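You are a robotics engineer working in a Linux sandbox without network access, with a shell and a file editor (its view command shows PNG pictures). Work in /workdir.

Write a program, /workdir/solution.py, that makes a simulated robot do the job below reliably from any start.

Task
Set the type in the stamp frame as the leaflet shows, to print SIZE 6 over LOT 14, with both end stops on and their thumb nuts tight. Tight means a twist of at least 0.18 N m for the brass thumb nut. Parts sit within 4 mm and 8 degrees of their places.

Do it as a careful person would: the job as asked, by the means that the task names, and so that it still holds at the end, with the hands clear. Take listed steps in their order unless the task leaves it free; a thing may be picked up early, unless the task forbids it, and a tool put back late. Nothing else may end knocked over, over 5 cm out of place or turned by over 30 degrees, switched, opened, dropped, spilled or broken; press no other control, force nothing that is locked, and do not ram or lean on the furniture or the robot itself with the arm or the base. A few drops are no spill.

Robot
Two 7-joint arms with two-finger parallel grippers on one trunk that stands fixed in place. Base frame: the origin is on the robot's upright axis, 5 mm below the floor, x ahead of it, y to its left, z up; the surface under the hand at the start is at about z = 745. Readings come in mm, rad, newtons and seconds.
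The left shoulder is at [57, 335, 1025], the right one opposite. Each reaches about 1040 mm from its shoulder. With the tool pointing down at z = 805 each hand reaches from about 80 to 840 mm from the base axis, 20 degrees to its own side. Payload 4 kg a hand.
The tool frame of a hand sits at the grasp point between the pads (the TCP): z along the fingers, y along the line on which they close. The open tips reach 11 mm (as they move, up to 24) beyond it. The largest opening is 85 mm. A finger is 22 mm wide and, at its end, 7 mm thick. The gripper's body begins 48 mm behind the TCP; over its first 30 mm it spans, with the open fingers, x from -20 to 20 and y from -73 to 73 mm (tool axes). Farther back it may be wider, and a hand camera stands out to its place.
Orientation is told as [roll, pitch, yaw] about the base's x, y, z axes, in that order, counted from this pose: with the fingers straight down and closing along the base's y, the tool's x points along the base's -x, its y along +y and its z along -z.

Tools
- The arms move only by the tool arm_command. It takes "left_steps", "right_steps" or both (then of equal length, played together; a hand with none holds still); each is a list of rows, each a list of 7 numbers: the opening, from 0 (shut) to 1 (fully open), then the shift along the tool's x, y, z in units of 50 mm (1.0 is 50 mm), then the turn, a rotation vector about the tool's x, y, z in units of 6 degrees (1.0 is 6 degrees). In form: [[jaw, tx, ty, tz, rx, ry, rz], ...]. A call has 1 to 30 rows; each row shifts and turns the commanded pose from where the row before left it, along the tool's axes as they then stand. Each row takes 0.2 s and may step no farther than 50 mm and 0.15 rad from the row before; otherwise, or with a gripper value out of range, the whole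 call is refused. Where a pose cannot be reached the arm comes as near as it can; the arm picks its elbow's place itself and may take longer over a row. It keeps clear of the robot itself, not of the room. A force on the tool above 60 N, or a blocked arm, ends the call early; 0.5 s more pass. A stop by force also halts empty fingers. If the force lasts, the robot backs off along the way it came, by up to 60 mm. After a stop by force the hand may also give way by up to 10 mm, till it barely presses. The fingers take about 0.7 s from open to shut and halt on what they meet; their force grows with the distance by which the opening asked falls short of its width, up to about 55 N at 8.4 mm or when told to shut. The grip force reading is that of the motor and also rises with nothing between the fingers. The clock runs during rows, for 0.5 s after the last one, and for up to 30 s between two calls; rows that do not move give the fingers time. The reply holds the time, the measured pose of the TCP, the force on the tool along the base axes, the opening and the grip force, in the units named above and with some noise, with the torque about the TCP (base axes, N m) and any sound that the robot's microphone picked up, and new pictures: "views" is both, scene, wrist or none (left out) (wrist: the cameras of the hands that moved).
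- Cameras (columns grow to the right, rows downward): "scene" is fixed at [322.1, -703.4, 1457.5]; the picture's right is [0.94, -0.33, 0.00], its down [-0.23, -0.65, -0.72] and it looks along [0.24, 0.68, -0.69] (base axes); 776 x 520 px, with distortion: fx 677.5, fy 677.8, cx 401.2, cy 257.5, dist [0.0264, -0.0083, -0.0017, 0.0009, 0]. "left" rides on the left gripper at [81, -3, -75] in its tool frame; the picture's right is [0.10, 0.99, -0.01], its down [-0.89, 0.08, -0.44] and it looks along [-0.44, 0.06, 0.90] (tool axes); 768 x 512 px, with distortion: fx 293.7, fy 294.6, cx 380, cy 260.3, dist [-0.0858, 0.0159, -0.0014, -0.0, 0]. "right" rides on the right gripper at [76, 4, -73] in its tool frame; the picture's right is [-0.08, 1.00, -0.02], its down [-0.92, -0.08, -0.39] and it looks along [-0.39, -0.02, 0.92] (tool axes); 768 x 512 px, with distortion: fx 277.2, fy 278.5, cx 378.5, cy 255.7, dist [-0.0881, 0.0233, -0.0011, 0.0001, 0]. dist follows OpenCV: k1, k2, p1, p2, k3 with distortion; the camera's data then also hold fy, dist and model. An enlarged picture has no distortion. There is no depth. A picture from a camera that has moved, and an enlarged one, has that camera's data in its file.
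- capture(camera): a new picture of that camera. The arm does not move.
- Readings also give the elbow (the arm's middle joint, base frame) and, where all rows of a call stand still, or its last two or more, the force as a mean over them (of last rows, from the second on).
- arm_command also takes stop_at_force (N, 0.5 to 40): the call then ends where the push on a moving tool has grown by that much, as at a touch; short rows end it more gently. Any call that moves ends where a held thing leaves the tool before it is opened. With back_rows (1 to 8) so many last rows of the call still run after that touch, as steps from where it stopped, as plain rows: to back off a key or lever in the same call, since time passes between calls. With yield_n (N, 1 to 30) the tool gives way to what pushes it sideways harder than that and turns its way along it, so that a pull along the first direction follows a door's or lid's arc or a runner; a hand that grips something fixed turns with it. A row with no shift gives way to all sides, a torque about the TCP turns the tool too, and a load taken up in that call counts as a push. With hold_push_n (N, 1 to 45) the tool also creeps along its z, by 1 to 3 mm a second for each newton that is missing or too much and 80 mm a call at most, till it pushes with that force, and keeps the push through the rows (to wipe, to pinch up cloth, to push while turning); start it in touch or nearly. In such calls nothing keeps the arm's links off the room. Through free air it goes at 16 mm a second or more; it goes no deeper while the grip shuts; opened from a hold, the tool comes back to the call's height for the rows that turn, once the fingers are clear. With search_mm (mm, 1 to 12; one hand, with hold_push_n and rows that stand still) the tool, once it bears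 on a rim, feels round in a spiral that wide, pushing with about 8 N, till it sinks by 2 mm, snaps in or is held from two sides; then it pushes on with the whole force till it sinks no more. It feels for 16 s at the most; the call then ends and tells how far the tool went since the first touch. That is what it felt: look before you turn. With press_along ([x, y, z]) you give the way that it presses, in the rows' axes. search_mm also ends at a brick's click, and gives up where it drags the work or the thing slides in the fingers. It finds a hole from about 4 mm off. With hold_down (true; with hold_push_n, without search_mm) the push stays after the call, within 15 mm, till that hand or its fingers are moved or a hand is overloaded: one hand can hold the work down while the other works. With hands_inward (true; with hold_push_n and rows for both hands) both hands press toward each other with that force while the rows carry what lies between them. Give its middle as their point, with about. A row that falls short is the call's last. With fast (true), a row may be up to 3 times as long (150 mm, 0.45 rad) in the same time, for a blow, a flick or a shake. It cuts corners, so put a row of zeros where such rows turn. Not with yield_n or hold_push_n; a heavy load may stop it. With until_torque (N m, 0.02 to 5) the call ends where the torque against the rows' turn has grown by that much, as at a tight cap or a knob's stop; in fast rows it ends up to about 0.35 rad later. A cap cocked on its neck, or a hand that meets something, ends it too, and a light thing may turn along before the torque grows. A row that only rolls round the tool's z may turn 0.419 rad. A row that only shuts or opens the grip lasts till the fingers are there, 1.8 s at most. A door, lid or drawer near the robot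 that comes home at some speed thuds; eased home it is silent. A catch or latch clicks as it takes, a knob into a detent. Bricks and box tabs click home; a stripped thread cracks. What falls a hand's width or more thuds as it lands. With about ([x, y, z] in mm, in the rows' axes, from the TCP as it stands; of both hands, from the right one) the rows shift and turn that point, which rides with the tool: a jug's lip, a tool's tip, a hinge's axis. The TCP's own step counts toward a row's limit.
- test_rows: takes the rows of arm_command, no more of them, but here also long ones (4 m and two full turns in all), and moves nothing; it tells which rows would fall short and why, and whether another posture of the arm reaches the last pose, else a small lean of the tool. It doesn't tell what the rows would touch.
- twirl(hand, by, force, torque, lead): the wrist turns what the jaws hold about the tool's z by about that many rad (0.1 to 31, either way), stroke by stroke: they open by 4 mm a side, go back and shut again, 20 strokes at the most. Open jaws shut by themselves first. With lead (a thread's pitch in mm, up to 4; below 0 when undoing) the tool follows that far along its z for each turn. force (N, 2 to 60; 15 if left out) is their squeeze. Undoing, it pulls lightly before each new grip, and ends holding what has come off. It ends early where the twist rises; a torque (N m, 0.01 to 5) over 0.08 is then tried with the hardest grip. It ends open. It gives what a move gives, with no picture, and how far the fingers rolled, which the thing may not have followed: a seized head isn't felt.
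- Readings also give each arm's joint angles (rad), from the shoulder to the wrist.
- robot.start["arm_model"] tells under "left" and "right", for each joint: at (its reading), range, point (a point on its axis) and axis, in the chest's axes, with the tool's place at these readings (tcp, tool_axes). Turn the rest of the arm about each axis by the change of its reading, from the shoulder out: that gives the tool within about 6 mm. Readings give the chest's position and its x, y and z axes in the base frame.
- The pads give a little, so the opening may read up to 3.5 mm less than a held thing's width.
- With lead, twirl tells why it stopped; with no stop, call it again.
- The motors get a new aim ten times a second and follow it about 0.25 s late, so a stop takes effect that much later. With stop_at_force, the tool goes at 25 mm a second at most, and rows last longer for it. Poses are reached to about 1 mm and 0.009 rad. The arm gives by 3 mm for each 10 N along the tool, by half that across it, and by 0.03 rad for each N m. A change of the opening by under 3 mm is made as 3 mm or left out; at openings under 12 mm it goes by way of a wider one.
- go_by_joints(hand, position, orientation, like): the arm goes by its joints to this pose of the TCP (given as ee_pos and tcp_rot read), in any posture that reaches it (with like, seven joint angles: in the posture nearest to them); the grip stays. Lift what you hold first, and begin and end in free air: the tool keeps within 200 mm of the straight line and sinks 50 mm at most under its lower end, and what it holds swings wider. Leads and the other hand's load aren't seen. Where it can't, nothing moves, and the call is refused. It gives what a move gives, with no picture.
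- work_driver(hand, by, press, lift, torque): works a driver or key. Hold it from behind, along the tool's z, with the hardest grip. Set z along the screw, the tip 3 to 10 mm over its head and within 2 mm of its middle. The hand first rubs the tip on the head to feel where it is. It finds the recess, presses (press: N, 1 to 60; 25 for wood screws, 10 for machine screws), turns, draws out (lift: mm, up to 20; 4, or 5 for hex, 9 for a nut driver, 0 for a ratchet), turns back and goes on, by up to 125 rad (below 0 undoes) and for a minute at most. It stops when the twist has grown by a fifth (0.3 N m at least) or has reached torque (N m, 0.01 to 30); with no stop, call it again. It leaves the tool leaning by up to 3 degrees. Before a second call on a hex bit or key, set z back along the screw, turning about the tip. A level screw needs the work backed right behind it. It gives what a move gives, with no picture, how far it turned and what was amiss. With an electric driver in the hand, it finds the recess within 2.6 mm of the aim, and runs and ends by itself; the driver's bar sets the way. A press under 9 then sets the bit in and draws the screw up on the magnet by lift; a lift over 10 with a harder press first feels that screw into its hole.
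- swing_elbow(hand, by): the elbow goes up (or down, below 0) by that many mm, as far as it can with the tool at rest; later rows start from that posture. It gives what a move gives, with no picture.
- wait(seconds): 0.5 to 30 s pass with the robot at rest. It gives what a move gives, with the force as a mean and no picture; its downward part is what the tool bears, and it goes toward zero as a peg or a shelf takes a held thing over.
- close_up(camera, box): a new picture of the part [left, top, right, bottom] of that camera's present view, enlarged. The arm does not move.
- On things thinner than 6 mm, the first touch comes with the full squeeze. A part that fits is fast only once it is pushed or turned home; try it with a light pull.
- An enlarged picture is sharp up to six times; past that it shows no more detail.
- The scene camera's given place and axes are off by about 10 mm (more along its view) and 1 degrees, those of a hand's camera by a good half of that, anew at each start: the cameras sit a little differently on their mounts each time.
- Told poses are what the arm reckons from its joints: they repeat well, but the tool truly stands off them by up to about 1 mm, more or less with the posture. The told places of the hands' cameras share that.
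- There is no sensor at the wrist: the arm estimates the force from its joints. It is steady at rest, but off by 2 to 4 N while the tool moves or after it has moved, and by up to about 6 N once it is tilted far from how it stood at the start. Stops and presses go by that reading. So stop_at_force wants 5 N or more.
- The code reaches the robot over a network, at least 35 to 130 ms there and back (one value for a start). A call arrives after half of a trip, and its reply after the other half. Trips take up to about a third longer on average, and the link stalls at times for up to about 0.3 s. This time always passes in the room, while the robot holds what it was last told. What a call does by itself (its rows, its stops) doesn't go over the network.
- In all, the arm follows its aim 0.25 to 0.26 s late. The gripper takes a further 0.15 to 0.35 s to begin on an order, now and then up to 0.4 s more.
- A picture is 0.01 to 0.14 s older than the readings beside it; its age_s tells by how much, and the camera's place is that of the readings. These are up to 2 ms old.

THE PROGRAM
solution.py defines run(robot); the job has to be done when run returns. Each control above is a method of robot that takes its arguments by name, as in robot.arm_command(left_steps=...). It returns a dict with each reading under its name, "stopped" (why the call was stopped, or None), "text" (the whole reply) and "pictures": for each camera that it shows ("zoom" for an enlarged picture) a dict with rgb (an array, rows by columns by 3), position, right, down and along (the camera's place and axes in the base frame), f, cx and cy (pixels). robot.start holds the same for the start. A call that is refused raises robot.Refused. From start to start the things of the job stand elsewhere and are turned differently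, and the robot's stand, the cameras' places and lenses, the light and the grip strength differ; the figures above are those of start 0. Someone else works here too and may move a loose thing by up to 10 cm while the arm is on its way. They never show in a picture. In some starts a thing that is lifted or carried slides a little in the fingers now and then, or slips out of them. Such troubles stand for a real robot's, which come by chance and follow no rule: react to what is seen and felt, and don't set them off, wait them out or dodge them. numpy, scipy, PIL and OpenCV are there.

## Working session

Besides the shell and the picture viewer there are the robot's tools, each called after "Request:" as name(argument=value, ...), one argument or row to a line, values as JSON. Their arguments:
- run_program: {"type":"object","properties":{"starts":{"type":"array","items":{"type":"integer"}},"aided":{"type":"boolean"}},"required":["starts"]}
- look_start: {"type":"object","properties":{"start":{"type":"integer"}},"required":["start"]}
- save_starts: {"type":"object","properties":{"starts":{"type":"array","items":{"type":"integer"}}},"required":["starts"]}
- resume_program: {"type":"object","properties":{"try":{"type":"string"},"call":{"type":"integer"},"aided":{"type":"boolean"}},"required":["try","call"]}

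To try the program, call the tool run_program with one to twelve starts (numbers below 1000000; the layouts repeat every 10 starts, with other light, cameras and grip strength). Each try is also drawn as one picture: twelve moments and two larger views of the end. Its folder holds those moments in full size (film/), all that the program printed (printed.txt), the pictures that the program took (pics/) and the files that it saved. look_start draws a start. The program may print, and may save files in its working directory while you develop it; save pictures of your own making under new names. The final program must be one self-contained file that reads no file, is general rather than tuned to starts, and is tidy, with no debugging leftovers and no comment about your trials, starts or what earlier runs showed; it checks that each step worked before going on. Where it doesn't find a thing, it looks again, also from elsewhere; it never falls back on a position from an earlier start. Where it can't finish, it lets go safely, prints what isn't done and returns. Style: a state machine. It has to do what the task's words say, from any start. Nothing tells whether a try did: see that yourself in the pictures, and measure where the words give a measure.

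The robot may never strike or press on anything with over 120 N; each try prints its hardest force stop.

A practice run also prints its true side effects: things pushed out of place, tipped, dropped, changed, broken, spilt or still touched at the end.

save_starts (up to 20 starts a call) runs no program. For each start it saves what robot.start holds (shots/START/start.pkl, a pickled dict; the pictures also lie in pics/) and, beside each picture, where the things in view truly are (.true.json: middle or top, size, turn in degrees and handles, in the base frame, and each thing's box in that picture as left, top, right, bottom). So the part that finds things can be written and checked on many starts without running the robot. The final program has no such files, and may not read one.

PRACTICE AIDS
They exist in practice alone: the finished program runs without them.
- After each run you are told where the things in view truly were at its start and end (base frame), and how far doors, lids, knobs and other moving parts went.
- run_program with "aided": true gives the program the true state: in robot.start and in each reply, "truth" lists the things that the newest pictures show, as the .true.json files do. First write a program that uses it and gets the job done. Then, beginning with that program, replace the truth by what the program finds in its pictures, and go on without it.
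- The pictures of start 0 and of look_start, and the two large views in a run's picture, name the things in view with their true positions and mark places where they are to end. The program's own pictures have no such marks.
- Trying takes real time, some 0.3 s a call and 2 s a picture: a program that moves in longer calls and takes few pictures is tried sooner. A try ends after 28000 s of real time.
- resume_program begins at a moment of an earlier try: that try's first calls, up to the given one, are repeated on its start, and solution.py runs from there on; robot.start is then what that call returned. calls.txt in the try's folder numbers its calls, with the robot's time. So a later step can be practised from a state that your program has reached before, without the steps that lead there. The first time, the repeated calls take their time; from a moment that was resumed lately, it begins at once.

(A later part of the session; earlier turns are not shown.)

```bash
cd /workdir; cat dev/d_shape.py dev/e_fit.py
```

```text
# ---------------------------------------------------------------- shapes (mm, at scale 1)

def arc(cx, cy, rx, ry, start=0, end=360):
    t = np.radians(np.linspace(start, end, 21))
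    return np.c_[cx + rx * np.cos(t), cy + ry * np.sin(t)]


TYPE_LENGTH, TYPE_HEIGHT, RELIEF, STROKE_RADIUS, CAP = 32.0, 21.7, 2.3, 2.0, 11.15
# Width of each block and the strokes of its mirrored character.
TYPE = {
    "S": (20.0, [arc(0, CAP / 2, 6.15, CAP / 2, 153, -90), arc(0, -CAP / 2, 6.15, CAP / 2, 90, 333)]),
    "I": (11.0, [[(0, CAP), (0, -CAP)]]),
    "Z": (21.5, [[(6.85, CAP), (-6.85, CAP), (6.85, -CAP), (-6.85, -CAP)]]),
    "E": (18.4, [[(-5.45, CAP), (5.45, CAP), (5.45, -CAP), (-5.45, -CAP)], [(5.45, 0), (-3.3, 0)]]),
    "6": (23.1, [arc(0, -4.45, 7.63, 6.68), arc(-3.65, -4.45, 11.28, 15.6, 0, 90)]),
    "L": (17.0, [[(4.65, CAP), (4.65, -CAP), (-4.65, -CAP)]]),
    "O": (26.1, [arc(0, 0, 9.2, CAP)]),
    "T": (22.2, [[(-7.2, CAP), (7.2, CAP)], [(0, CAP), (0, -CAP)]]),
    "1": (14.5, [[(-2.8, -CAP), (-2.8, CAP), (2.8, 5.2)]]),
    "4": (24.5, [[(-4.2, -CAP), (-4.2, CAP), (8.4, -4.5), (-8.4, -4.5)]]),
}
SPACERS = {"wide spacer": 24.0, "narrow spacer": 13.7}
SPACER_HEIGHT = 20.0
STOP, STOP_SIZE, STOP_HOLE = "end stop", (31.2, 32.0, 20.0), 4.0
NUT, NUT_RADIUS, NUT_HEIGHT, NUT_HOLE = "thumb nut", 12.25, 12.0, 4.1
# The frame's x runs from the studs to the end wall, its y away from the label.
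FRAME_HALF = (88.0, 60.0)
FLOOR, RAIL_TOP, CHAMFER, END_WALL = 15.0, 23.9, 1.2, 76.0
CHANNEL_Y, CHANNEL_HALF = 31.0, 16.4
STUD_X, STUD_RADIUS, STUD_TOP = -60.0, 3.0, 49.0
# Each channel's type from the end wall on, in the order of the leaflet's steps.
LINES = [(CHANNEL_Y, ["S", "I", "Z", "E", "wide spacer", "6"]),
         (-CHANNEL_Y, ["L", "O", "T", "narrow spacer", "1", "4"])]

HALF_TURNS = [np.eye(3)] + [turn(np.pi * axis) for axis in (Z, X, Y)]


def ring(count):
    angles = np.arange(count) * 2 * np.pi / count
    return np.c_[np.cos(angles), np.sin(angles), 0 * angles]


def spaced(a, b, pitch):
    """Points about `pitch` apart along a line, clear of its ends."""
    count = max(2, round(np.linalg.norm(np.subtract(b, a)) / pitch))
    return np.linspace(a, b, 2 * count + 1)[1::2]


def from_strokes(points, strokes):
    """Vectors to the points from the nearest place on the strokes."""
    a = np.concatenate([np.array(s, float)[:-1] for s in strokes])
    along = np.concatenate([np.diff(s, axis=0) for s in strokes])
    offsets = points[:, None, :2] - a
    offsets -= np.clip((offsets * along).sum(2) / (along ** 2).sum(1), 0, 1)[..., None] * along
    nearest = offsets[np.arange(len(points)), np.linalg.norm(offsets, axis=2).argmin(1)]
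    return np.c_[nearest, np.zeros(len(points))]


class Shape:
    """What a thing looks like: edge points, skin points and the boxes that it fills.

    An edge lies between two faces and is rounded by `radius`. It counts in full as an
    outline, by `crease` where both faces show, and only while `facing` faces the camera.
    """

    def __init__(self, name, material, half, symmetries, scale):
        self.name, self.material, self.symmetries, self.scale = name, material, symmetries, scale
        self.half = np.multiply(half, scale)
        self.edges, self.skin, self.boxes = np.zeros((0, 17)), np.zeros((0, 7)), []

    def add_edges(self, points, first, second, radius=0.0, crease=0.5, facing=(0, 0, 0)):
        columns = np.broadcast_arrays(points * self.scale, unit(np.cross(first, second)), first, second, facing)
        extra = np.tile([radius * self.scale, crease], (len(points), 1))
        self.edges = np.r_[self.edges, np.hstack([*columns, extra])]

    def add_skin(self, points, normals, dark=False):
        rows = np.c_[points * self.scale, normals + 0 * points, dark + np.zeros(len(points))]
        self.skin = np.r_[self.skin, rows]

    def add_box(self, low, high):
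        low, high = np.multiply(low, self.scale), np.multiply(high, self.scale)
        self.boxes.append(((low + high) / 2, abs(high - low) / 2))

    def add_cuboid(self, half, radius, marking=None):
        """`marking` gives the distance of a face's points from its dark marks (negative inside)."""
        for a, b, c in ((X, Y, Z), (Y, Z, X), (Z, X, Y)):
            for first, second in itertools.product((b, -b), (c, -c)):
                middle, length = (first + second) * (half - radius), a * (half - 1)
                self.add_edges(spaced(middle - length, middle + length, 4.0), first, second, radius)
            for normal in (a, -a):
                pitch = 2.0 if marking and a is Z else 4.0
                rows, columns = (spaced(-d * (half - 0.5), d * (half - 0.5), pitch) for d in (b, c))
                points = (rows[:, None] + columns + normal * half).reshape(-1, 3)
                clear = marking(points, normal) if marking and a is Z else np.ones(len(points))
                keep = abs(clear) > 0.5
                self.add_skin(points[keep], normal, clear[keep] < 0)

    def seen_from(self, eye):
        """Edge points, tangents, outward directions and weights for an eye in the shape's axes."""
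        points, tangents, first, second, facing = np.split(self.edges[:, :15], 5, axis=1)
        radius, crease = self.edges[:, 15:].T
        sight = unit(eye - points)
        shows_first, shows_second = (sight * first).sum(1) > 0, (sight * second).sum(1) > 0
        both = shows_first & shows_second
        outward = unit(np.cross(tangents, sight))
        outward *= np.sign((outward * (first + second)).sum(1))[:, None]
        weights = np.where(both, crease, shows_first | shows_second)
        weights *= (sight * facing).sum(1) >= 0.15 * facing.any(1)
        points = points + radius[:, None] * np.where(both[:, None], unit(first + second), outward)
        outward *= (~both & ~facing.any(1))[:, None]
        keep = weights > 0
        return points[keep], tangents[keep], outward[keep], weights[keep]

    def solids(self, T):
        return [(T @ pose(centre), half) for centre, half in self.boxes]

    def depth(self, rotation):
        """How far the shape reaches below its origin when turned so."""
        down = -rotation[2]
        if self.name == NUT:
            return self.half[0] * np.hypot(*down[:2]) + self.half[2] * abs(down[2])
        return max(centre @ down + half @ abs(down) for centre, half in self.boxes)


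def type_shape(name, scale):
    width, strokes = TYPE[name]
    half = np.array([width, TYPE_LENGTH, TYPE_HEIGHT]) / 2
    shape = Shape(name, "wood", half, HALF_TURNS[:2 if name in "SIZO" else 1], scale)

    def marking(points, normal):
        return np.linalg.norm(from_strokes(points, strokes), axis=1) - STROKE_RADIUS * normal[2]

    shape.add_cuboid(half, 0.8, marking)
    grid = np.mgrid[-14:14:0.5, -16:16:0.5, 0:1].reshape(3, -1).T
    away = from_strokes(grid, strokes)
    near = abs(np.linalg.norm(away, axis=1) - STROKE_RADIUS - 0.9) < 0.3
    outward = unit(away[near])
    outline = grid[near] - away[near] + STROKE_RADIUS * outward + half * Z
    thinned = np.unique(np.round(outline / 2.5), axis=0, return_index=True)[1]
    shape.add_edges(outline[thinned], outward[thinned], -Z, crease=0, facing=Z)
    shape.add_edges(outline[thinned] + RELIEF * Z, outward[thinned], Z, crease=0, facing=Z)
    shape.add_box(-half, half + RELIEF * Z)
    return shape


def spacer_shape(name, scale):
    half = np.array([SPACERS[name], TYPE_LENGTH, SPACER_HEIGHT]) / 2
    shape = Shape(name, "red", half, HALF_TURNS, scale)
    shape.add_cuboid(half, 0.8)
    shape.add_box(-half, half)
    return shape


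def stop_shape(scale):
    half = np.array(STOP_SIZE) / 2
    shape = Shape(STOP, "black", half, HALF_TURNS, scale)
    shape.add_cuboid(half, 0.4, lambda points, normal: np.hypot(*points.T[:2]) - STOP_HOLE)
    for normal in (Z, -Z):
        shape.add_edges(ring(16) * STOP_HOLE + normal * half, -ring(16), normal, crease=1, facing=normal)
    shape.add_box(-half, half)
    return shape


def nut_shape(scale):
    half = np.array([NUT_RADIUS, NUT_RADIUS, NUT_HEIGHT / 2])
    shape = Shape(NUT, "brass", half, HALF_TURNS, scale)
    for normal in (Z, -Z):
        shape.add_edges((ring(28) + normal) * (half - 1.2), ring(28), normal, 1.2, crease=0.3)
        shape.add_edges(ring(12) * NUT_HOLE + normal * half, -ring(12), normal, crease=1, facing=normal)
        shape.add_skin(ring(6) * 1.5 + normal * half, normal, dark=True)
        shape.add_skin((ring(20) + 0.4 * normal) * half, ring(20))
        for radius in (6.5, 10.0):
            shape.add_skin(ring(20) * radius + normal * half, normal)
    shape.add_box(-half, half)
    return shape


def frame_shape(scale):
    length, width = FRAME_HALF
    shape = Shape("frame", "steel", (length, width, RAIL_TOP), HALF_TURNS[:1], scale)

    def line(a, b, first, second, pitch=6.0, **options):
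        shape.add_edges(spaced(a, b, pitch), first, second, **{"crease": 1, **options})

    for side in (1, -1):
        middle = side * CHANNEL_Y
        for y, normal in ((middle + CHANNEL_HALF, -Y), (middle - CHANNEL_HALF, Y), (side * width, side * Y)):
            ends, slant = np.array([(-length, y, RAIL_TOP), (END_WALL, y, RAIL_TOP)]), unit(normal + Z)
            line(*(ends - CHAMFER * normal), Z, slant)
            line(*(ends - CHAMFER * Z), normal, slant, 12.0, facing=unit(2 * normal + Z))
            if abs(y) < width:
                line(*(ends - (RAIL_TOP - FLOOR) * Z), Z, normal, 12.0, facing=normal)
        across = np.array([(0, middle - 15, 0), (0, middle + 15, 0)])
        line(*(across + (END_WALL, 0, FLOOR)), Z, -X, 4.0, facing=-X)
        line(*(across + (0.5 - length, 0, FLOOR - 0.5)), Z, -X, 4.0, radius=0.5)
        line(*(across + (END_WALL + 0.6, 0, RAIL_TOP - 0.6)), Z, -X, 4.0, radius=0.6)
        stud = np.array([STUD_X, middle, 0.0])
        for first, second in zip(ring(4), np.roll(ring(4), 1, 0)):
            line(stud + (FLOOR + 2) * Z, stud + (STUD_TOP - 2) * Z, first, second, 3.0,
                 radius=STUD_RADIUS, crease=0)
        shape.add_edges(stud + ring(8) * 1.9 + STUD_TOP * Z, ring(8), Z, crease=1)
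        shape.add_box(stud - STUD_RADIUS * (X + Y), stud + (STUD_RADIUS, STUD_RADIUS, STUD_TOP))
        shape.add_box((-length, middle + side * CHANNEL_HALF, 0), (length, side * width, RAIL_TOP))
    line((length - 0.6, -width, RAIL_TOP - 0.6), (length - 0.6, width, RAIL_TOP - 0.6), Z, X, 4.0, radius=0.6)
    line((-length, -13, RAIL_TOP), (-length, 13, RAIL_TOP), Z, -X, 4.0)
    shape.add_box((-length, CHANNEL_HALF - CHANNEL_Y, 0), (length, CHANNEL_Y - CHANNEL_HALF, RAIL_TOP))
    shape.add_box((END_WALL, -width, 0), (length, width, RAIL_TOP))
    shape.add_box((-length, -width, 0), (length, width, FLOOR))
    return shape


# ---------------------------------------------------------------- the hand's own shape

def tip_depth(opening):
    """How far the fingertips reach beyond the TCP."""
    return np.sqrt(57.5 ** 2 - (opening / 2 - 5.5) ** 2) - 33.0


def finger_pieces(opening):
    """Corner points, in the tool's axes, of convex pieces that cover both fingers."""
    y, z = opening / 2, tip_depth(opening)
    pieces = [corners((-11, y, z - 38), (11, y + 7.5, z)),
              corners((-7.5, y + 7, z - 40), (7.5, y + 13.5, z - 6.5)),
              np.r_[corners((-14, y + 1, z - 52), (14, y + 33, z - 37)),
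                    corners((-20, y - 8, z - 66), (20, y + 30, z - 56)),
                    corners((-20, 6, -80), (20, 73, -75))]]
    return pieces + [piece * (1, -1, 1) for piece in pieces]


# ---------------------------------------------------------------- fitting shapes to pictures

def hidden(points, eye, solids):
    """Which points lie behind one of the boxes, seen from the eye."""
    blocked = np.zeros(len(points), bool)
    for T, half in solids:
        start = (points - T[:3, 3]) @ T[:3, :3]
        way = (eye - points) @ T[:3, :3] + 1e-9
        core = half - 1.0
        enter, leave = (-np.sign(way) * core - start) / way, (np.sign(way) * core - start) / way
        blocked |= np.maximum(enter.max(1), 0) < np.minimum(leave.min(1), 1)
    return blocked


def edge_equations(shape, T, view, reach, solids):
    """Rows for least squares: derivatives (shift, turn, stretch), misses, strengths, weights."""
    local, tangents, _, weights = shape.seen_from(apply(inverse(T), view.eye))
    points = apply(T, local)
    own = shape.solids(T) if len(shape.boxes) > 1 else []
    keep = view.shows(points) & ~hidden(points, view.eye, [*solids, *own])
    if keep.sum() < 8:
        return np.zeros((0, 12))
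    local, points = local[keep], points[keep]
    found, normals, strengths = find_edges(view, points, tangents[keep] @ T[:3, :3].T, reach)
    pixels = view.project(points)
    slopes = ((view.project(points[:, None] + 0.1 * T[:3, :3].T) - pixels[:, None]) * normals[:, None]).sum(2) / 0.1
    return np.c_[slopes, np.cross(local, slopes) / 100, slopes * local / 100,
                 ((pixels - found) * normals).sum(1), strengths, weights[keep]]


def solve_edges(rows, basis, tolerance):
    """Robust least-squares step within the span of `basis`."""
    slopes, misses = rows[:, :9] @ basis.T, rows[:, 9]
    step = np.zeros(len(basis))
    damping = np.diag(abs(basis) @ np.repeat([0.2, 0.005, 0.005], 3))
    for width in np.geomspace(3 * tolerance, tolerance, 6):
        weights = rows[:, 10] * rows[:, 11] / (1 + ((misses + slopes @ step) / width) ** 2) ** 2
        step = -np.linalg.solve(slopes.T @ (slopes * weights[:, None]) + damping, slopes.T @ (weights * misses))
    return step @ basis


FREE = np.eye(9)[:6]
LEVEL = np.eye(9)[[0, 1, 2, 5]]


def fit(shape, T, views, reaches=(3, 2, 1.5, 1, 1), basis=FREE, solids=()):
    """Draw a shape onto the edges in the views; gives its pose and the share of edges met."""
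    share = 0.0
    for reach in reaches:
        rows = np.concatenate([edge_equations(shape, T, view, reach, solids) for view in views])
        if len(rows) < 12:
            return T, 0.0
        step = solve_edges(rows, basis, 0.5 * reach)
        T = T @ nudge(step)
        misses = rows[:, 9] + rows[:, :9] @ step
        share = np.average(rows[:, 10] / (1 + (misses / 0.7) ** 2), weights=rows[:, 11])
    return T, share


def stretch(shape, T, views, axes, solids=()):
    """By what fraction the thing is larger than its shape along each of the given axis groups."""
    basis = np.r_[LEVEL, np.c_[np.zeros((len(axes), 6)), axes]]
    rows = np.concatenate([edge_equations(shape, T, view, 1.5, solids) for view in views])
    return solve_edges(rows, basis, 0.5)[6:] / 100
```

```bash
cd /workdir; cat dev/f_cal.py dev/env.py dev/data.py dev/x_phys.py
```

```text
# ---------------------------------------------------------------- calibrating a hand camera

def match_features(views):
    """Features seen twice: the two told camera poses and the two rays of each match."""
    sift = cv2.SIFT_create(1500, contrastThreshold=0.02, enable_precise_upscale=True)
    features, matches = [], []
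    for view in views:
        keys, marks = sift.detectAndCompute(cv2.cvtColor(view.rgb, cv2.COLOR_RGB2GRAY), view.clear)
        if len(keys) > 10:
            features.append((view.told, view.local_rays([key.pt for key in keys]), marks))
    for (A, rays_a, marks_a), (B, rays_b, marks_b) in itertools.combinations(features, 2):
        matches += [(A, B, rays_a[best.queryIdx], rays_b[best.trainIdx])
                    for best, second in cv2.BFMatcher().knnMatch(marks_a, marks_b, k=2)
                    if best.distance < 0.8 * second.distance]
    return [np.array(column) for column in zip(*matches)]


def cross_rays(matches, mount):
    """For each match: by how much its rays miss each other, where they meet, and at what angle."""
    A, B = matches[0] @ mount, matches[1] @ mount
    a, b = np.einsum("nij,nj->ni", A[:, :3, :3], matches[2]), np.einsum("nij,nj->ni", B[:, :3, :3], matches[3])
    normal, base = np.cross(a, b), B[:, :3, 3] - A[:, :3, 3]
    distance = (np.cross(base, b) * normal).sum(1) / (normal ** 2).sum(1)
    return (base * unit(normal)).sum(1), A[:, :3, 3] + a * distance[:, None], np.linalg.norm(normal, axis=1)


def pad_edges(opening):
    """Points and tangents of the pads' edges that the hand's camera sees, in the tool's axes."""
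    y, z = opening / 2, tip_depth(opening) + 0.2
    lines = [((-5, y + 0.2, z), (5, y + 0.2, z)), ((-11, y + 0.2, z - 33), (-11, y + 0.2, z - 7)),
             ((11, y + 1.5, z - 33), (11, y + 1.5, z - 7)), ((11, y + 6.8, z - 33), (11, y + 6.8, z - 16))]
    points = np.concatenate([np.linspace(a, b, 8) for a, b in lines])
    tangents = np.repeat([unit(np.subtract(b, a)) for a, b in lines], 8, 0)
    return np.r_[points, points * (1, -1, 1)], np.r_[tangents, tangents]


def calibrate(pictures, tools, opening):
    """A hand camera's true mounting and colour cast, and the points in the room that it saw.

    Features matched between the pictures give the mounting roughly; the pads, whose place
    in the tool is known, sharpen it, and their grey sides give the colour cast.
    """
    views = [View(picture) for picture in pictures]
    for view, tool in zip(views, tools):
        view.mask_fingers(tool, opening, margin=10.0)
    matches = match_features(views)
    misses, points, _ = cross_rays(matches, np.eye(4))
    likely = (abs(misses) < 30) & (abs(points - (650, 0, 880)) < (500, 800, 200)).all(1)
    matches = [column[likely] for column in matches]
    x = np.zeros(6)
    for tolerance in (4, 1.5, 0.5):
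        x = optimize.least_squares(lambda x: cross_rays(matches, nudge(x))[0], x,
                                   loss="cauchy", f_scale=tolerance).x
    misses = cross_rays(matches, nudge(x))[0]
    matches = [column[abs(misses) < 2] for column in matches]

    fingers = View({**pictures[0], "rgb": np.mean([view.rgb for view in views], 0)})
    told = np.array([inverse(tool) @ view.told for view, tool in zip(views, tools)])
    fingers.told = pose(told[:, :3, 3].mean(0), Rotation.from_matrix(told[:, :3, :3]).mean().as_matrix())
    edges, tangents = pad_edges(opening)

    def residuals(x, found, normals, strengths):
        fingers.set_mount(nudge(x))
        misses = cross_rays(matches, nudge(x))[0]
        return np.r_[10 * misses / np.sqrt(len(misses) * (1 + (misses / 0.7) ** 2)),
                     2 * strengths * ((fingers.project(edges) - found) * normals).sum(1)]

    for reach in (3, 2, 1.5, 1, 1):
        fingers.set_mount(nudge(x))
        x = optimize.least_squares(residuals, x, args=find_edges(fingers, edges, tangents, reach),
                                   loss="cauchy", f_scale=reach / 2).x
    fingers.set_mount(nudge(x))
    grey = [(11, side * (opening / 2 + 4.2), z) for side in (1, -1) for z in range(-20, 0)]
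    cast = np.median(sample(fingers.tone, fingers.project(grey)), 0)
    misses, points, angles = cross_rays(matches, nudge(x))
    return nudge(x), cast - cast[1], points[(abs(misses) < 1) & (angles > 0.2)]


import sys,time,pickle,os; sys.path.insert(0,'/workdir/dev')
from data import *; from mont import mont
for f in sorted(glob.glob('/workdir/dev/[a-m]_*.py')): exec(compile(open(f).read(),f,'exec'))
cal=pickle.load(open('/workdir/dev/cal1.pkl','rb'))
SC=[1.023,1.053,1.067,0.979,1.071,0.937,1.027,0.94,0.993,0.993]
NAME={'letter %s block'%c.lower():c for c in 'SIZELOT'}; NAME.update({'figure six block':'6','figure one block':'1','figure four block':'4','wide spacer':'wide spacer','narrow spacer':'narrow spacer','end stop':STOP,'brass thumb nut':NUT,'stamp frame':'frame'})
def shapes_for(s): return {**{n:type_shape(n,s) for n in TYPE},**{n:spacer_shape(n,s) for n in SPACERS},STOP:stop_shape(s),NUT:nut_shape(s),'frame':frame_shape(s)}
def loadv(run):
    L=load(run)
    for l in L:
        l['v']=View(l['pic'],nudge(cal[run,l['hand']])); l['v'].mask_fingers(l['tool'],l['width']); l['v'].hand=l['hand']
    return L
def truth(Ls):
    out=[]
    for l in Ls:
        for t in l['truth']:
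            if t['name'] in NAME and not any(n==NAME[t['name']] and np.linalg.norm(np.subtract(t['centre'],u['centre']))<10 for n,_,u in out):
                T=pose(t['centre'],turn(Z*np.radians(t['yaw'])))
                if 'block' in t['name']: T[2,3]-=1.15
                if 'frame' in t['name']: T[2,3]=(t['foot_top_z'][0]+t['centre'][2]-t['size'][0]*24.5/176+t['foot_top_z'][1]-t['size'][0]*49/176)/3
                out.append((NAME[t['name']],T,t))
    return out
def draw(v,items,P=None,size=70,out=200):
    K=out/(size*v.focal[0]/((P-v.eye)@v.pose[:3,2])) if P is not None else 1
    if P is None: im=v.rgb[:,:,::-1].copy(); o=np.zeros(2)
    else:
        o=v.project(P)-out/2/K
        im=cv2.warpAffine(v.rgb[:,:,::-1].copy(),np.array([[K,0,-K*o[0]],[0,K,-K*o[1]]]),(out,out),flags=cv2.INTER_CUBIC)
    for sh,T,*c in items:
        p=apply(T,sh.seen_from(apply(inverse(T),v.eye))[0]); p=p[v.shows(p)]
        for u in (v.project(p)-o)*K: cv2.circle(im,tuple((u*8).round().astype(int).tolist()),6,c[0] if c else (255,0,255),-1,cv2.LINE_AA,3)
    return im
import json,glob,cv2,numpy as np
def picture(f):
    d=json.load(open(f[:-4]+'.json')); d['rgb']=cv2.imread(f)[:,:,::-1].copy(); d['file']=f; return d
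def load(run):
    log=json.load(open(f'/workdir/runs/{run}/log.json'))
    fs=sorted([f for f in glob.glob(f'/workdir/runs/{run}/pics/*.png') if '/000_' not in f])
    assert len(fs)==len(log),(len(fs),len(log))
    for l,f in zip(log,fs):
        l['pic']=picture(f); l['tool']=np.array(l['tool']); l['file']=f
    return log
RUNS=['004_start0']+['005_start%d'%s for s in (1,2,3,4,5,6,7,8,9,13,16,19)]
import time, json, pickle
def run(robot):
    arms={n:Arm(robot,n) for n in('left','right')}
    def tool(a,x,y,z,yaw,lean=0):
        return pose([x,y*a.side,z],turn(Z*yaw*a.side)@turn(Y*lean)@TOOL_DOWN)
    arms['left'].move(tool(arms['left'],330,430,1030,0.8))
    a=arms['right']; pics=[];tools=[]
    for v in [(500,300,970,0.15,0.15),(690,330,970,0.2,-0.1),(690,90,970,-0.15,-0.1),(430,70,950,-0.3,-0.25),(560,40,990,1.5,0.0),(660,220,990,3.0,0.0)]:
        a.move(tool(a,*v),rest=1); pics.append(robot.capture(camera='right')['pictures']['right']); tools.append(a.pose)
    a.mount,cast,pts=calibrate(pics,tools,a.width)
    def look():
        r=robot.capture(camera='right'); v=View(r['pictures']['right'],a.mount); v.mask_fingers(a.pose,a.width)
        print('   T',[(t['name'][:9],t['centre'],t['yaw'],t['tilt']) for t in r['truth'] if t['name'] in('stamp frame','end stop','brass thumb nut') and t['centre'][0]<700]); return v
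    def mv(tag,*T,**k):
        r=a.move(*T,**k); rep(tag,r,T[-1] if T else a.aim)
    def rep(tag,r,T):
        print(tag,np.round(a.pose[:3,3]-T[:3,3],1),'F',a.force,'M',r['right_wrist_torque'],'w',a.width,r['right_gripper_force'],'q7',a.joints[6],r['stopped'],{k:v for k,v in r.items() if not k.startswith(('left','right_','chest','truth','text','pictures','stopped','right joints'))})
    s=1.023; fr=frame_shape(s); st=stop_shape(s); nut=nut_shape(s)
    a.move(tool(a,558,-30,870,1.57),rest=1); v1=look()
    F,q=fit(fr,pose([558,12,744.5],turn(Z*np.radians(-88))),[v1],basis=LEVEL); print(F[:3,3],q)
    for sh,T,depth in((st,pose([497,-342,755],turn(Z*np.radians(-90))),8),(nut,pose([562,-183,758.5],turn(Z*np.radians(-90))),9)):
        w=2*sh.half[1]; G=pose([0,0,sh.half[2]-depth+tip_depth(w)],TOOL_DOWN)
        mv('hover',shifted(a.aim,Z*40),shifted(T@G,Z*70),opening=w+16,rest=1)
        T,q=fit(sh,T,[look()],basis=LEVEL); print(T[:3,3],q)
        mv('down',shifted(T@G,Z*15)); mv('down',T@G,stop_at_force=8)
        mv('shut',opening=0,rest=1); G=inverse(T)@a.pose
        mv('lift',shifted(a.aim,Z*70),rest=1)
        P=F@pose([STUD_X*s,CHANNEL_Y*s,STUD_TOP*s+sh.half[2]])
        mv('carry',shifted(P@G,Z*20),rest=1); v=look()
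        T2,q=fit(sh,a.pose@inverse(G),[v]); G2=inverse(T2)@a.pose; print('inhand',np.round((G@inverse(G2))[:3,3],2),np.round(turn_vector((G@inverse(G2))[:3,:3]),3),q)
        G[1,3]=0
        mv('above',shifted(P@G,Z*3),rest=1); e=(P@G)[:3,3]-a.pose[:3,3]; e[2]=0
        mv('on',shifted(P@G,e-Z*(36 if sh is st else 8)),stop_at_force=8); look()
        if sh is st: mv('open',opening=w+10,rest=1); mv('up',shifted(a.aim,Z*40))
    T=a.pose
    for i in range(3):
        r=a.read(robot.twirl(hand='right',by=12.57,lead=1.0,torque=0.25)); a.aim=a.pose; a.opening=a.width; rep('twirl',r,T); look()
```

```bash
cd /workdir; ls runs/007_start0 runs/007_start0/pics runs/007_start0/film; cat runs/007_start0/printed.txt | cut -c1-420; cat runs/007_start0/calls.txt | cut -c1-200
```

```text
runs/007_start0:
calls.txt
film
film.png
pics
printed.txt
solution.py

runs/007_start0/film:
00_0s.png
01_5s.png
02_13s.png
03_20s.png
04_26s.png
05_32s.png
06_44s.png
07_49s.png
08_100s.png
09_160s.png
10_221s.png
11_221s.png

runs/007_start0/pics:
000_left.json
000_left.png
000_right.json
000_right.png
000_scene.json
000_scene.png
003_right.json
003_right.png
006_right.json
006_right.png
008_right.json
008_right.png
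010_right.json
010_right.png
013_right.json
013_right.png
015_right.json
015_right.png
018_right.json
018_right.png
020_right.json
020_right.png
028_right.json
028_right.png
031_right.json
031_right.png
036_right.json
036_right.png
043_right.json
043_right.png
047_right.json
047_right.png
050_right.json
050_right.png
053_right.json
053_right.png
056_right.json
056_right.png
   T [('stamp fra', [558.0, 12.0, 770.0], -88.0, 0), ('end stop', [497.0, -342.0, 755.0], -90.0, 0)]
[558.08843897  12.00620638 744.33804492] 0.7863099956333031
hover [-1.1  0.2 -0.1] F [0.6 0.9 0.6] M [-0.06, -0.15, -0.05] w 49.1 0.1 q7 1.433 None {'t': 23.4}
   T [('stamp fra', [558.0, 12.0, 770.0], -88.0, 0), ('end stop', [497.0, -342.0, 755.0], -90.0, 0)]
[ 496.96238139 -342.28345271  753.77576811] 0.8372695467640802
down [-0.5  0.5  0.1] F [ 0.6  0.4 -0.8] M [0.04, -0.03, 0.01] w 49.1 0.0 q7 1.4 None {'t': 24.7}
down [-0.8  0.4 -0.1] F [ 0.3  0.4 -0.4] M [0.09, -0.08, -0.01] w 49.1 0.0 q7 1.391 None {'t': 25.9}
shut [-0.9  0.5  0. ] F [ 0.6  0.2 -0.2] M [0.19, -0.15, -0.01] w 32.8 53.8 q7 1.391 None {'t': 27.8}
lift [-0.9  0.3  0.2] F [ 1.3  0.8 -0.5] M [-0.11, 0.04, 0.01] w 32.8 53.7 q7 1.424 None {'t': 29.0}
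carry [-0.4  0.8  0.8] F [ 0.  -0.5 -1.1] M [0.2, -0.11, 0.08] w 32.8 53.1 q7 0.876 None {'t': 31.9}
   T [('stamp fra', [558.0, 12.0, 770.0], -88.0, 0), ('end stop', [586.0, 76.0, 826.0], -88.0, 0)]
inhand [ 0.01 -1.01 -0.47] [ 0.001 -0.005  0.001] 0.934893839854124
above [-0.9  0.3 -0. ] F [0.3 0.  0.1] M [0.14, -0.12, 0.0] w 32.8 53.6 q7 0.874 None {'t': 33.1}
on [-0.6  0.3  0.3] F [-0.1  1.3  1.6] M [-0.12, -0.15, -0.04] w 32.8 53.9 q7 0.871 None {'t': 35.2}
   T [('stamp fra', [558.0, 12.0, 770.0], -88.0, 0), ('end stop', [587.0, 75.0, 770.0], -88.0, 0)]
open [-0.6  0.2  0.2] F [0.2 1.5 0.5] M [-0.1, -0.15, -0.03] w 42.8 0.0 q7 0.871 None {'t': 36.6}
up [-0.4  0.3 -0.3] F [ 1.2  0.9 -1.6] M [-0.01, -0.06, 0.17] w 42.8 0.1 q7 0.876 None {'t': 37.4}
hover [-0.4  0.1 -0.1] F [0.  0.1 0.5] M [0.17, -0.17, -0.14] w 42.8 0.1 q7 1.134 None {'t': 39.6}
   T [('stamp fra', [558.0, 12.0, 770.0], -88.0, 0), ('end stop', [587.0, 75.0, 770.0], -88.0, 0)]
[ 562.19132485 -184.94921531  753.9947204 ] 0.7602704151077267
down [-0.6  0.5  0.1] F [-0.8  0.2 -0.1] M [0.1, -0.26, 0.11] w 42.8 0.1 q7 1.115 None {'t': 40.9}
down [-0.5  0.6  0.3] F [0.1 0.1 0.8] M [-0.01, -0.09, 0.0] w 42.8 0.0 q7 1.11 None {'t': 42.1}
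shut [0.  0.2 0.7] F [0.9 0.1 2. ] M [0.1, -0.26, 0.11] w 23.6 54.6 q7 1.11 None {'t': 43.5}
lift [-0.2 -0.1  0.6] F [-0.4  0.9  0.3] M [-0.07, -0.18, 0.05] w 23.6 54.4 q7 1.145 None {'t': 44.7}
carry [ 0.4  0.2 -0.6] F [ 1.   0.4 -1. ] M [0.06, -0.22, 0.12] w 23.6 54.7 q7 0.873 None {'t': 47.4}
   T [('stamp fra', [558.0, 12.0, 770.0], -88.0, 0), ('end stop', [587.0, 75.0, 770.0], -88.0, 0)]
inhand [ 3.56  0.05 -2.6 ] [ 0.029 -0.045  0.   ] 0.9453685590115128
above [-0.4  0.1  0.4] F [ 1.2  0.6 -0.1] M [-0.04, -0.03, 0.13] w 23.6 54.7 q7 0.867 None {'t': 49.3}
on [-0.3  0.8  3.8] F [-0.8 -0.2  3.7] M [-0.12, -0.19, 0.18] w 23.6 55.0 q7 0.867 None {'t': 50.4}
   T [('stamp fra', [558.0, 12.0, 770.0], -88.0, 0), ('end stop', [587.0, 75.0, 770.0], -88.0, 0)]
twirl [-0.2 -0.2 -7.4] F [0.  0.8 0.1] M [-0.05, -0.11, -0.01] w 35.6 0.1 q7 -2.033 None {'t': 100.4, 'fingers rolled': 12.566, 'strokes': 5}
   T [('stamp fra', [558.0, 12.0, 770.0], -88.0, 0), ('end stop', [587.0, 75.0, 770.0], -88.0, 0)]
twirl [ 0.2 -0.1 -9.4] F [-0.6 -0.1  0.2] M [0.16, -0.31, 0.02] w 35.6 0.0 q7 -2.053 None {'t': 160.4, 'fingers rolled': 12.566, 'strokes': 5}
   T [('stamp fra', [558.0, 12.0, 770.0], -88.0, 0), ('end stop', [587.0, 75.0, 770.0], -88.0, 0)]
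twirl [ -0.5  -0.1 -11.8] F [0.7 0.  0. ] M [0.06, -0.11, 0.07] w 35.6 0.2 q7 -2.058 None {'t': 221.3, 'fingers rolled': 12.566, 'strokes': 5}
   T [('stamp fra', [558.0, 12.0, 770.0], -88.0, 0), ('end stop', [587.0, 75.0, 770.0], -88.0, 0)]
1 1.8 s arm_command
2 3.4 s arm_command
3 3.5 s capture
4 5.3 s arm_command
5 5.4 s capture
6 7.6 s arm_command
7 7.7 s capture
8 9.9 s arm_command
9 10.0 s capture
10 13.4 s arm_command
11 13.5 s capture
12 16.6 s arm_command
13 16.7 s capture
14 20.4 s arm_command
15 20.5 s capture
16 23.4 s arm_command
17 23.5 s capture
18 24.7 s arm_command
19 25.9 s arm_command
20 27.8 s arm_command
21 29.0 s arm_command
22 31.9 s arm_command
23 32.0 s capture
24 33.1 s arm_command
25 35.2 s arm_command
26 35.4 s capture
27 36.6 s arm_command
28 37.4 s arm_command
29 39.6 s arm_command
30 39.7 s capture
31 40.9 s arm_command
32 42.1 s arm_command
33 43.5 s arm_command
34 44.7 s arm_command
35 47.4 s arm_command
36 47.5 s capture
37 49.3 s arm_command
38 50.4 s arm_command
39 50.5 s capture
40 100.4 s twirl
41 100.5 s capture
42 160.4 s twirl
43 160.6 s capture
44 221.3 s twirl
45 221.4 s capture
```

```bash
cd /workdir; cat dev/mont.py; python -c "
import cv2,numpy as np
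ims=[cv2.imread('runs/007_start0/pics/%03d_right.png'%i)[150:450,180:580] for i in (43,47,50,53,56)]
ims.append(np.zeros_like(ims[0]))
cv2.imwrite('v/nut1.png',np.vstack([np.hstack(ims[:3]),np.hstack(ims[3:])]))
"
```

```text
import cv2,numpy as np,sys
def mont(files,out,cols=2,rot=False,scale=1):
    ims=[cv2.imread(f) if isinstance(f,str) else f for f in files]
    if rot: ims=[i[::-1,::-1] for i in ims]
    if scale!=1: ims=[cv2.resize(i,None,fx=scale,fy=scale,interpolation=cv2.INTER_AREA) for i in ims]
    h=max(i.shape[0] for i in ims);w=max(i.shape[1] for i in ims)
    n=-(-len(ims)//cols)
    M=np.zeros((n*h,cols*w,3),np.uint8)
    for k,i in enumerate(ims):
        i=i.copy()
        if isinstance(files[k],str): cv2.putText(i,files[k].split('/')[-1][:-4],(3,14),0,0.5,(0,255,255),1)
        M[k//cols*h:k//cols*h+i.shape[0],k%cols*w:k%cols*w+i.shape[1]]=i
    cv2.imwrite(out,M)
if __name__=='__main__':
    a=sys.argv[1:]
    mont(a[4:],a[0],int(a[1]),a[2]=='r',float(a[3]))
```

View /workdir/v/nut1.png

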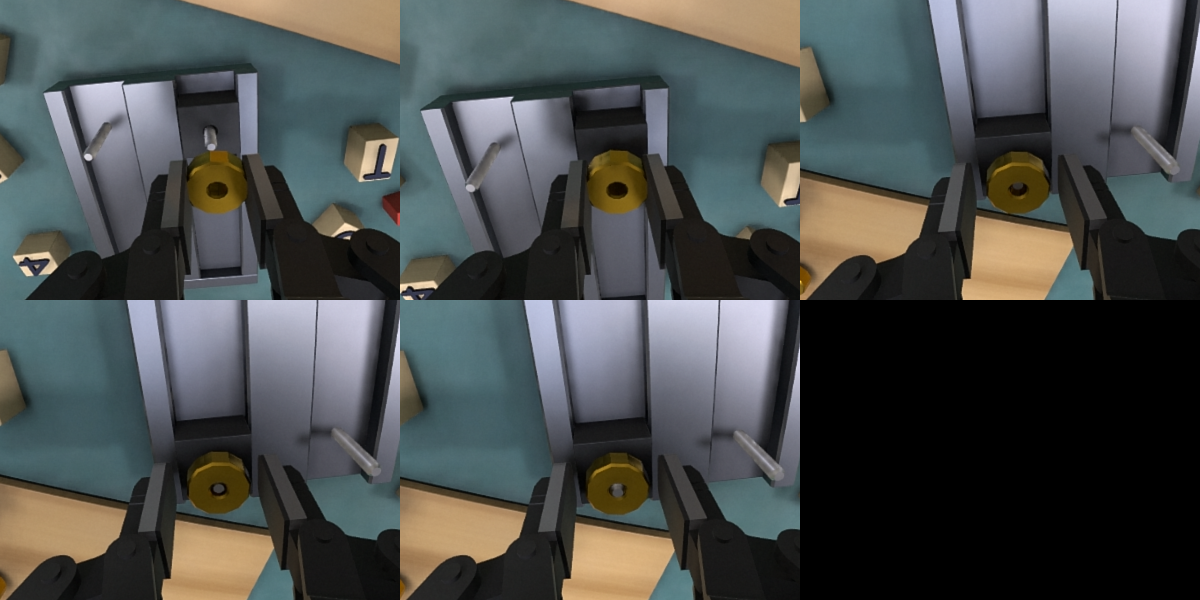

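```bash
cd /workdir; cat > dev/x_phys2.py <<'EOF'
def run(robot):
    print([k for k in robot.start if not k.startswith(('left','right'))])
    for i in range(3):
        r=robot.twirl(hand='right',by=12.57,lead=1.0,torque=0.25)
        print({k:v for k,v in r.items() if not k.startswith(('left','chest','truth','pictures','text'))})
        if i<2: print(r['text'])
        r=robot.capture(camera='right')
        print([(t['name'][:9],t['centre'],t['yaw'],t['tilt']) for t in r['truth'] if t['name'] in('stamp frame','end stop','brass thumb nut')])
EOF
cat dev/[a-f]_*.py dev/x_phys2.py > solution.py
```

```text
(no output)
```

Request:
resume_program(
  try="007_start0",
  call=45,
  aided=true,
)

```text
start 0: the program ran to its end; ended at 300 s after 6 calls; force stops 0; side effects: the hand isn't clear of stamp frame; picture: runs/008_start0/film.png
truly, at the start (base frame, mm): stamp frame middle [558.0, 12.0, 770.0], turned -88.0 degrees; letter s block middle [678.0, -339.0, 765.0], turned 113.0 degrees; letter i block middle [456.0, 116.0, 757.0], turned 155.0 degrees; letter z block middle [433.0, 49.0, 757.0], turned 27.0 degrees; letter e block middle [799.0, 149.0, 757.0], turned 173.0 degrees; wide spacer middle [836.0, 228.0, 755.0], turned 87.0 degrees; figure six block middle [411.0, -153.0, 757.0], turned 68.0 degrees; letter l block middle [737.0, 110.0, 765.0], turned -10.0 degrees; letter o block middle [689.0, -36.0, 757.0], turned 147.0 degrees; letter t block middle [699.0, 39.0, 757.0], turned -177.0 degrees; narrow spacer middle [746.0, -15.0, 755.0], turned 106.0 degrees; figure one block middle [711.0, 269.0, 765.0], turned 42.0 degrees; figure four block middle [444.0, -46.0, 757.0], turned -81.0 degrees; end stop middle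 [775.0, 281.0, 762.0], turned 8.0 degrees; end stop middle [497.0, -342.0, 755.0], turned -90.0 degrees; brass thumb nut middle [751.0, 182.0, 758.0], turned -99.0 degrees
truly, at the end (base frame, mm): stamp frame middle [558.0, 12.0, 770.0], turned -88.0 degrees; letter s block middle [678.0, -338.0, 765.0], turned 114.0 degrees; letter i block middle [456.0, 116.0, 757.0], turned 155.0 degrees; letter z block middle [433.0, 49.0, 757.0], turned 27.0 degrees; letter e block middle [799.0, 149.0, 757.0], turned 173.0 degrees; wide spacer middle [836.0, 228.0, 755.0], turned 87.0 degrees; figure six block middle [411.0, -153.0, 757.0], turned 68.0 degrees; letter l block middle [737.0, 110.0, 765.0], turned -10.0 degrees; letter o block middle [689.0, -36.0, 757.0], turned 147.0 degrees; letter t block middle [699.0, 39.0, 757.0], turned -177.0 degrees; narrow spacer middle [746.0, -15.0, 755.0], turned 106.0 degrees; figure one block middle [711.0, 269.0, 765.0], turned 42.0 degrees; figure four block middle [444.0, -46.0, 757.0], turned -81.0 degrees; end stop middle [775.0, 281.0, 762.0], turned 8.0 degrees; end stop middle [587.0, 75.0, 770.0], turned -87.0 degrees; brass thumb nut middle [751.0, 182.0, 758.0], turned -99.0 degrees
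0, 0.0], [0.0, 0.0, 1.0]]
fingers rolled: 8.727
strokes: 5
stopped: the twist at the wrist rose to the torque asked for
[('stamp fra', [558.0, 12.0, 770.0], -88.0, 0), ('end stop', [775.0, 281.0, 762.0], 8.0, 0), ('end stop', [587.0, 75.0, 770.0], -88.0, 0), ('brass thu', [751.0, 182.0, 758.0], -99.0, 0)]
{'stopped': 'the twist at the wrist rose to the torque asked for', 't': 287.7, 'right_ee_pos': [586.3, 74.9, 804.5], 'right_tcp_rot': [0.019, -0.004, 2.756], 'right_ft_force': [0.7, 0.3, -0.4], 'right_mean force': [0.68, 0.27, -0.43], 'right_wrist_torque': [0.05, -0.16, 0.08], 'right_width': 37.6, 'right_gripper_force': 0.0, 'right_joint angles': [0.691, 1.091, 0.101, 0.822, -0.089, 1.251, -1.0], 'right_elbow': [350.8, -95.9, 1219.1], 'fingers rolled': 0.017, 'strokes': 2}
t: 287.7
left_ee_pos: [329.9, 429.8, 1030.2]
left_tcp_rot: [-0.004, 0.002, 0.801]
left_ft_force: [0.1, -0.7, 0.8]
left_mean force: [0.09, -0.73, 0.92]
left_wrist_torque: [0.13, -0.17, 0.09]
left_width: 85.1
left_gripper_force: 0.0
left_joint angles: [-1.504, 0.014, -1.131, 1.909, 0.009, 1.227, 2.712]
left_elbow: [51.0, 330.1, 1446.1]
right_ee_pos: [586.3, 74.9, 804.5]
right_tcp_rot: [0.019, -0.004, 2.756]
right_ft_force: [0.7, 0.3, -0.4]
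right_mean force: [0.68, 0.27, -0.43]
right_wrist_torque: [0.05, -0.16, 0.08]
right_width: 37.6
right_gripper_force: 0.0
right_joint angles: [0.691, 1.091, 0.101, 0.822, -0.089, 1.251, -1.0]
right_elbow: [350.8, -95.9, 1219.1]
chest position: [-0.1, -0.1, 1024.7]
chest axes: [[1.0, 0.0, 0.0], [0.0, 1.0, 0.0], [0.0, 0.0, 1.0]]
fingers rolled: 0.017
strokes: 2
stopped: the twist at the wrist rose to the torque asked for
[('stamp fra', [558.0, 12.0, 770.0], -88.0, 0), ('end stop', [775.0, 281.0, 762.0], 8.0, 0), ('end stop', [587.0, 75.0, 770.0], -88.0, 0), ('brass thu', [751.0, 182.0, 758.0], -99.0, 0)]
{'stopped': 'the twist at the wrist rose to the torque asked for', 't': 299.5, 'right_ee_pos': [586.0, 75.0, 804.0], 'right_tcp_rot': [0.01, -0.004, 2.749], 'right_ft_force': [-0.1, 0.5, 0.0], 'right_mean force': [-0.01, 0.47, 0.0], 'right_wrist_torque': [-0.21, -0.22, -0.08], 'right_width': 37.6, 'right_gripper_force': 0.1, 'right_joint angles': [0.691, 1.082, 0.101, 0.84, -0.093, 1.234, -1.004], 'right_elbow': [349.9, -97.0, 1221.1], 'fingers rolled': 0.0, 'strokes': 2}
[('stamp fra', [558.0, 12.0, 770.0], -88.0, 0), ('end stop', [775.0, 281.0, 762.0], 8.0, 0), ('end stop', [587.0, 75.0, 770.0], -87.0, 0), ('brass thu', [751.0, 182.0, 758.0], -99.0, 0)]
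```

```bash
cd /workdir; head -c 900 runs/008_start0/printed.txt; ls runs/008_start0/pics; python -c "
import cv2,numpy as np,glob
fs=sorted(glob.glob('runs/008_start0/pics/*right.png'))
print(fs)
ims=[cv2.resize(cv2.imread(f)[250:400,300:500],None,fx=2,fy=2,interpolation=cv2.INTER_CUBIC) for f in ['runs/007_start0/pics/%03d_right.png'%i for i in (50,53,56)]+fs[-3:]]
cv2.imwrite('v/nut1.png',np.vstack([np.hstack(ims[:3]),np.hstack(ims[3:])]))
"
```

```text
['stopped', 'text', 't', 'chest position', 'chest axes', 'taken', 'truth', 'pictures', 'arm_model']
{'stopped': 'the twist at the wrist rose to the torque asked for', 't': 275.5, 'right_ee_pos': [586.3, 74.9, 804.8], 'right_tcp_rot': [0.026, -0.009, 2.937], 'right_ft_force': [1.4, 1.2, 0.2], 'right_mean force': [1.45, 1.25, 0.21], 'right_wrist_torque': [-0.15, 0.05, -0.05], 'right_width': 36.0, 'right_gripper_force': 0.1, 'right_joint angles': [0.681, 1.098, 0.068, 0.805, -0.054, 1.265, -0.838], 'right_elbow': [354.0, -98.2, 1216.1], 'fingers rolled': 8.727, 'strokes': 5}
t: 275.5
left_ee_pos: [329.8, 429.8, 1030.2]
left_tcp_rot: [-0.004, 0.002, 0.801]
left_ft_force: [0.1, -0.9, 1.0]
left_mean force: [0.11, -0.74, 0.96]
left_wrist_torque: [0.16, -0.16, 0.09]
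left_width: 85.1
left_gripper_force: 0.1
left_joint angles: [-1.504, 0.014, -1.131, 1.909, 0.009, 1.227, 2.712]
left_elbow: [51.0, 057_right.json
057_right.png
060_right.json
060_right.png
062_right.json
062_right.png
065_right.json
065_right.png
['runs/008_start0/pics/057_right.png', 'runs/008_start0/pics/060_right.png', 'runs/008_start0/pics/062_right.png', 'runs/008_start0/pics/065_right.png']
```

View /workdir/v/nut1.png

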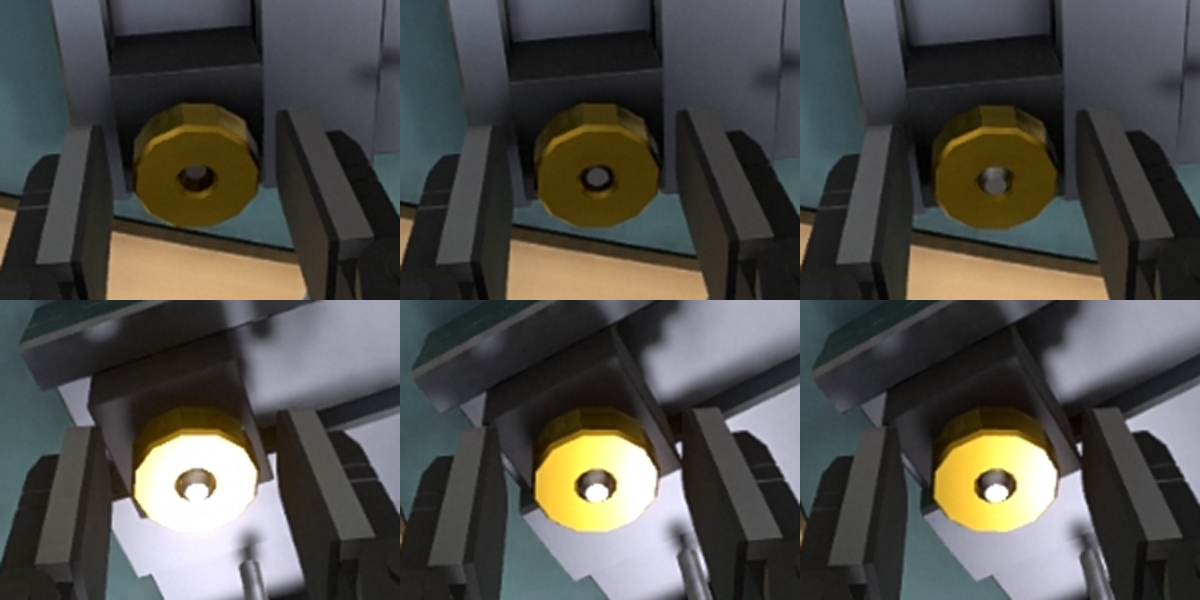

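```bash
cd /workdir; cat > dev/x_phys2.py <<'EOF'
def run(robot):
    for tq in (0.3,0.35,0.4,0.5,0.6,0.8,1.1):
        r=robot.twirl(hand='right',by=1.5,lead=1.0,torque=tq)
        print(tq,{k:v for k,v in r.items() if not k.startswith(('left','chest','truth','pictures','text','right'))},r['right_ee_pos'])
        r=robot.capture(camera='right')
        print('  ',[(t['name'][:9],t['centre'],t['yaw'],t['tilt']) for t in r['truth'] if t['name'] in('stamp frame','end stop','brass thumb nut') and t['centre'][0]<700])
EOF
cat dev/[a-f]_*.py dev/x_phys2.py > solution.py; tail -3 runs/008_start0/calls.txt
```

```text
49 287.8 s capture
50 299.5 s twirl
51 299.6 s capture
```

Request:
resume_program(
  try="008_start0",
  call=47,
  aided=true,
)

```text
start 0: the program ran to its end; ended at 365 s after 14 calls; force stops 0; side effects: the hand isn't clear of stamp frame; picture: runs/009_start0/film.png
truly, at the start (base frame, mm): stamp frame middle [558.0, 12.0, 770.0], turned -88.0 degrees; letter s block middle [678.0, -339.0, 765.0], turned 113.0 degrees; letter i block middle [456.0, 116.0, 757.0], turned 155.0 degrees; letter z block middle [433.0, 49.0, 757.0], turned 27.0 degrees; letter e block middle [799.0, 149.0, 757.0], turned 173.0 degrees; wide spacer middle [836.0, 228.0, 755.0], turned 87.0 degrees; figure six block middle [411.0, -153.0, 757.0], turned 68.0 degrees; letter l block middle [737.0, 110.0, 765.0], turned -10.0 degrees; letter o block middle [689.0, -36.0, 757.0], turned 147.0 degrees; letter t block middle [699.0, 39.0, 757.0], turned -177.0 degrees; narrow spacer middle [746.0, -15.0, 755.0], turned 106.0 degrees; figure one block middle [711.0, 269.0, 765.0], turned 42.0 degrees; figure four block middle [444.0, -46.0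, 757.0], turned -81.0 degrees; end stop middle [775.0, 281.0, 762.0], turned 8.0 degrees; end stop middle [497.0, -342.0, 755.0], turned -90.0 degrees; brass thumb nut middle [751.0, 182.0, 758.0], turned -99.0 degrees
truly, at the end (base frame, mm): stamp frame middle [515.0, 60.0, 770.0], turned -151.0 degrees; letter s block middle [678.0, -338.0, 765.0], turned 114.0 degrees; letter i block middle [456.0, 116.0, 757.0], turned 155.0 degrees; letter z block middle [409.0, 91.0, 757.0], turned 29.0 degrees; letter e block middle [799.0, 149.0, 757.0], turned 173.0 degrees; wide spacer middle [836.0, 228.0, 755.0], turned 87.0 degrees; figure six block middle [411.0, -153.0, 757.0], turned 68.0 degrees; letter l block middle [739.0, 113.0, 765.0], turned -12.0 degrees; letter o block middle [689.0, -36.0, 757.0], turned 147.0 degrees; letter t block middle [699.0, 39.0, 757.0], turned -177.0 degrees; narrow spacer middle [746.0, -15.0, 755.0], turned 106.0 degrees; figure one block middle [720.0, 274.0, 765.0], turned 39.0 degrees; figure four block middle [427.0, -45.0, 757.0], turned -75.0 degrees; end stop middle [784.0, 283.0, 762.0], turned 6.0 degrees; end stop middle [585.0, 63.0, 770.0], turned -151.0 degrees; brass thumb nut middle [755.0, 185.0, 758.0], turned -102.0 degrees
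0.3 {'stopped': 'the twist at the wrist rose to the torque asked for', 't': 287.8, 'fingers rolled': 0.017, 'strokes': 2} [586.4, 74.9, 804.6]
   [('stamp fra', [558.0, 12.0, 770.0], -88.0, 0), ('end stop', [587.0, 75.0, 770.0], -88.0, 0)]
0.35 {'stopped': 'the twist at the wrist rose to the torque asked for', 't': 300.1, 'fingers rolled': 0.017, 'strokes': 2} [586.3, 74.8, 804.5]
   [('stamp fra', [558.0, 12.0, 770.0], -88.0, 0), ('end stop', [587.0, 75.0, 770.0], -88.0, 0)]
0.4 {'stopped': 'the twist at the wrist rose to the torque asked for', 't': 312.2, 'fingers rolled': 0.017, 'strokes': 2} [586.1, 74.7, 804.4]
   [('stamp fra', [558.0, 12.0, 770.0], -87.0, 0), ('end stop', [587.0, 75.0, 770.0], -87.0, 0)]
0.5 {'stopped': 'the twist at the wrist rose to the torque asked for', 't': 324.6, 'fingers rolled': 0.017, 'strokes': 2} [586.0, 75.0, 804.0]
   [('stamp fra', [558.0, 12.0, 770.0], -88.0, 0), ('end stop', [587.0, 75.0, 770.0], -88.0, 0)]
0.6 {'stopped': 'the twist at the wrist rose to the torque asked for', 't': 337.5, 'fingers rolled': 0.279, 'strokes': 2} [585.8, 75.5, 804.2]
   [('stamp fra', [557.0, 12.0, 770.0], -88.0, 0), ('end stop', [587.0, 76.0, 770.0], -88.0, 0)]
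0.8 {'stopped': 'the twist at the wrist rose to the torque asked for', 't': 349.3, 'fingers rolled': 0.017, 'strokes': 2} [585.8, 75.2, 804.2]
   [('stamp fra', [556.0, 12.0, 770.0], -90.0, 0), ('end stop', [588.0, 75.0, 770.0], -90.0, 0)]
1.1 {'stopped': None, 't': 364.7, 'fingers rolled': 1.501, 'strokes': 2} [581.9, 71.7, 804.6]
   [('stamp fra', [515.0, 60.0, 770.0], -151.0, 0), ('end stop', [585.0, 63.0, 770.0], -151.0, 0)]
```

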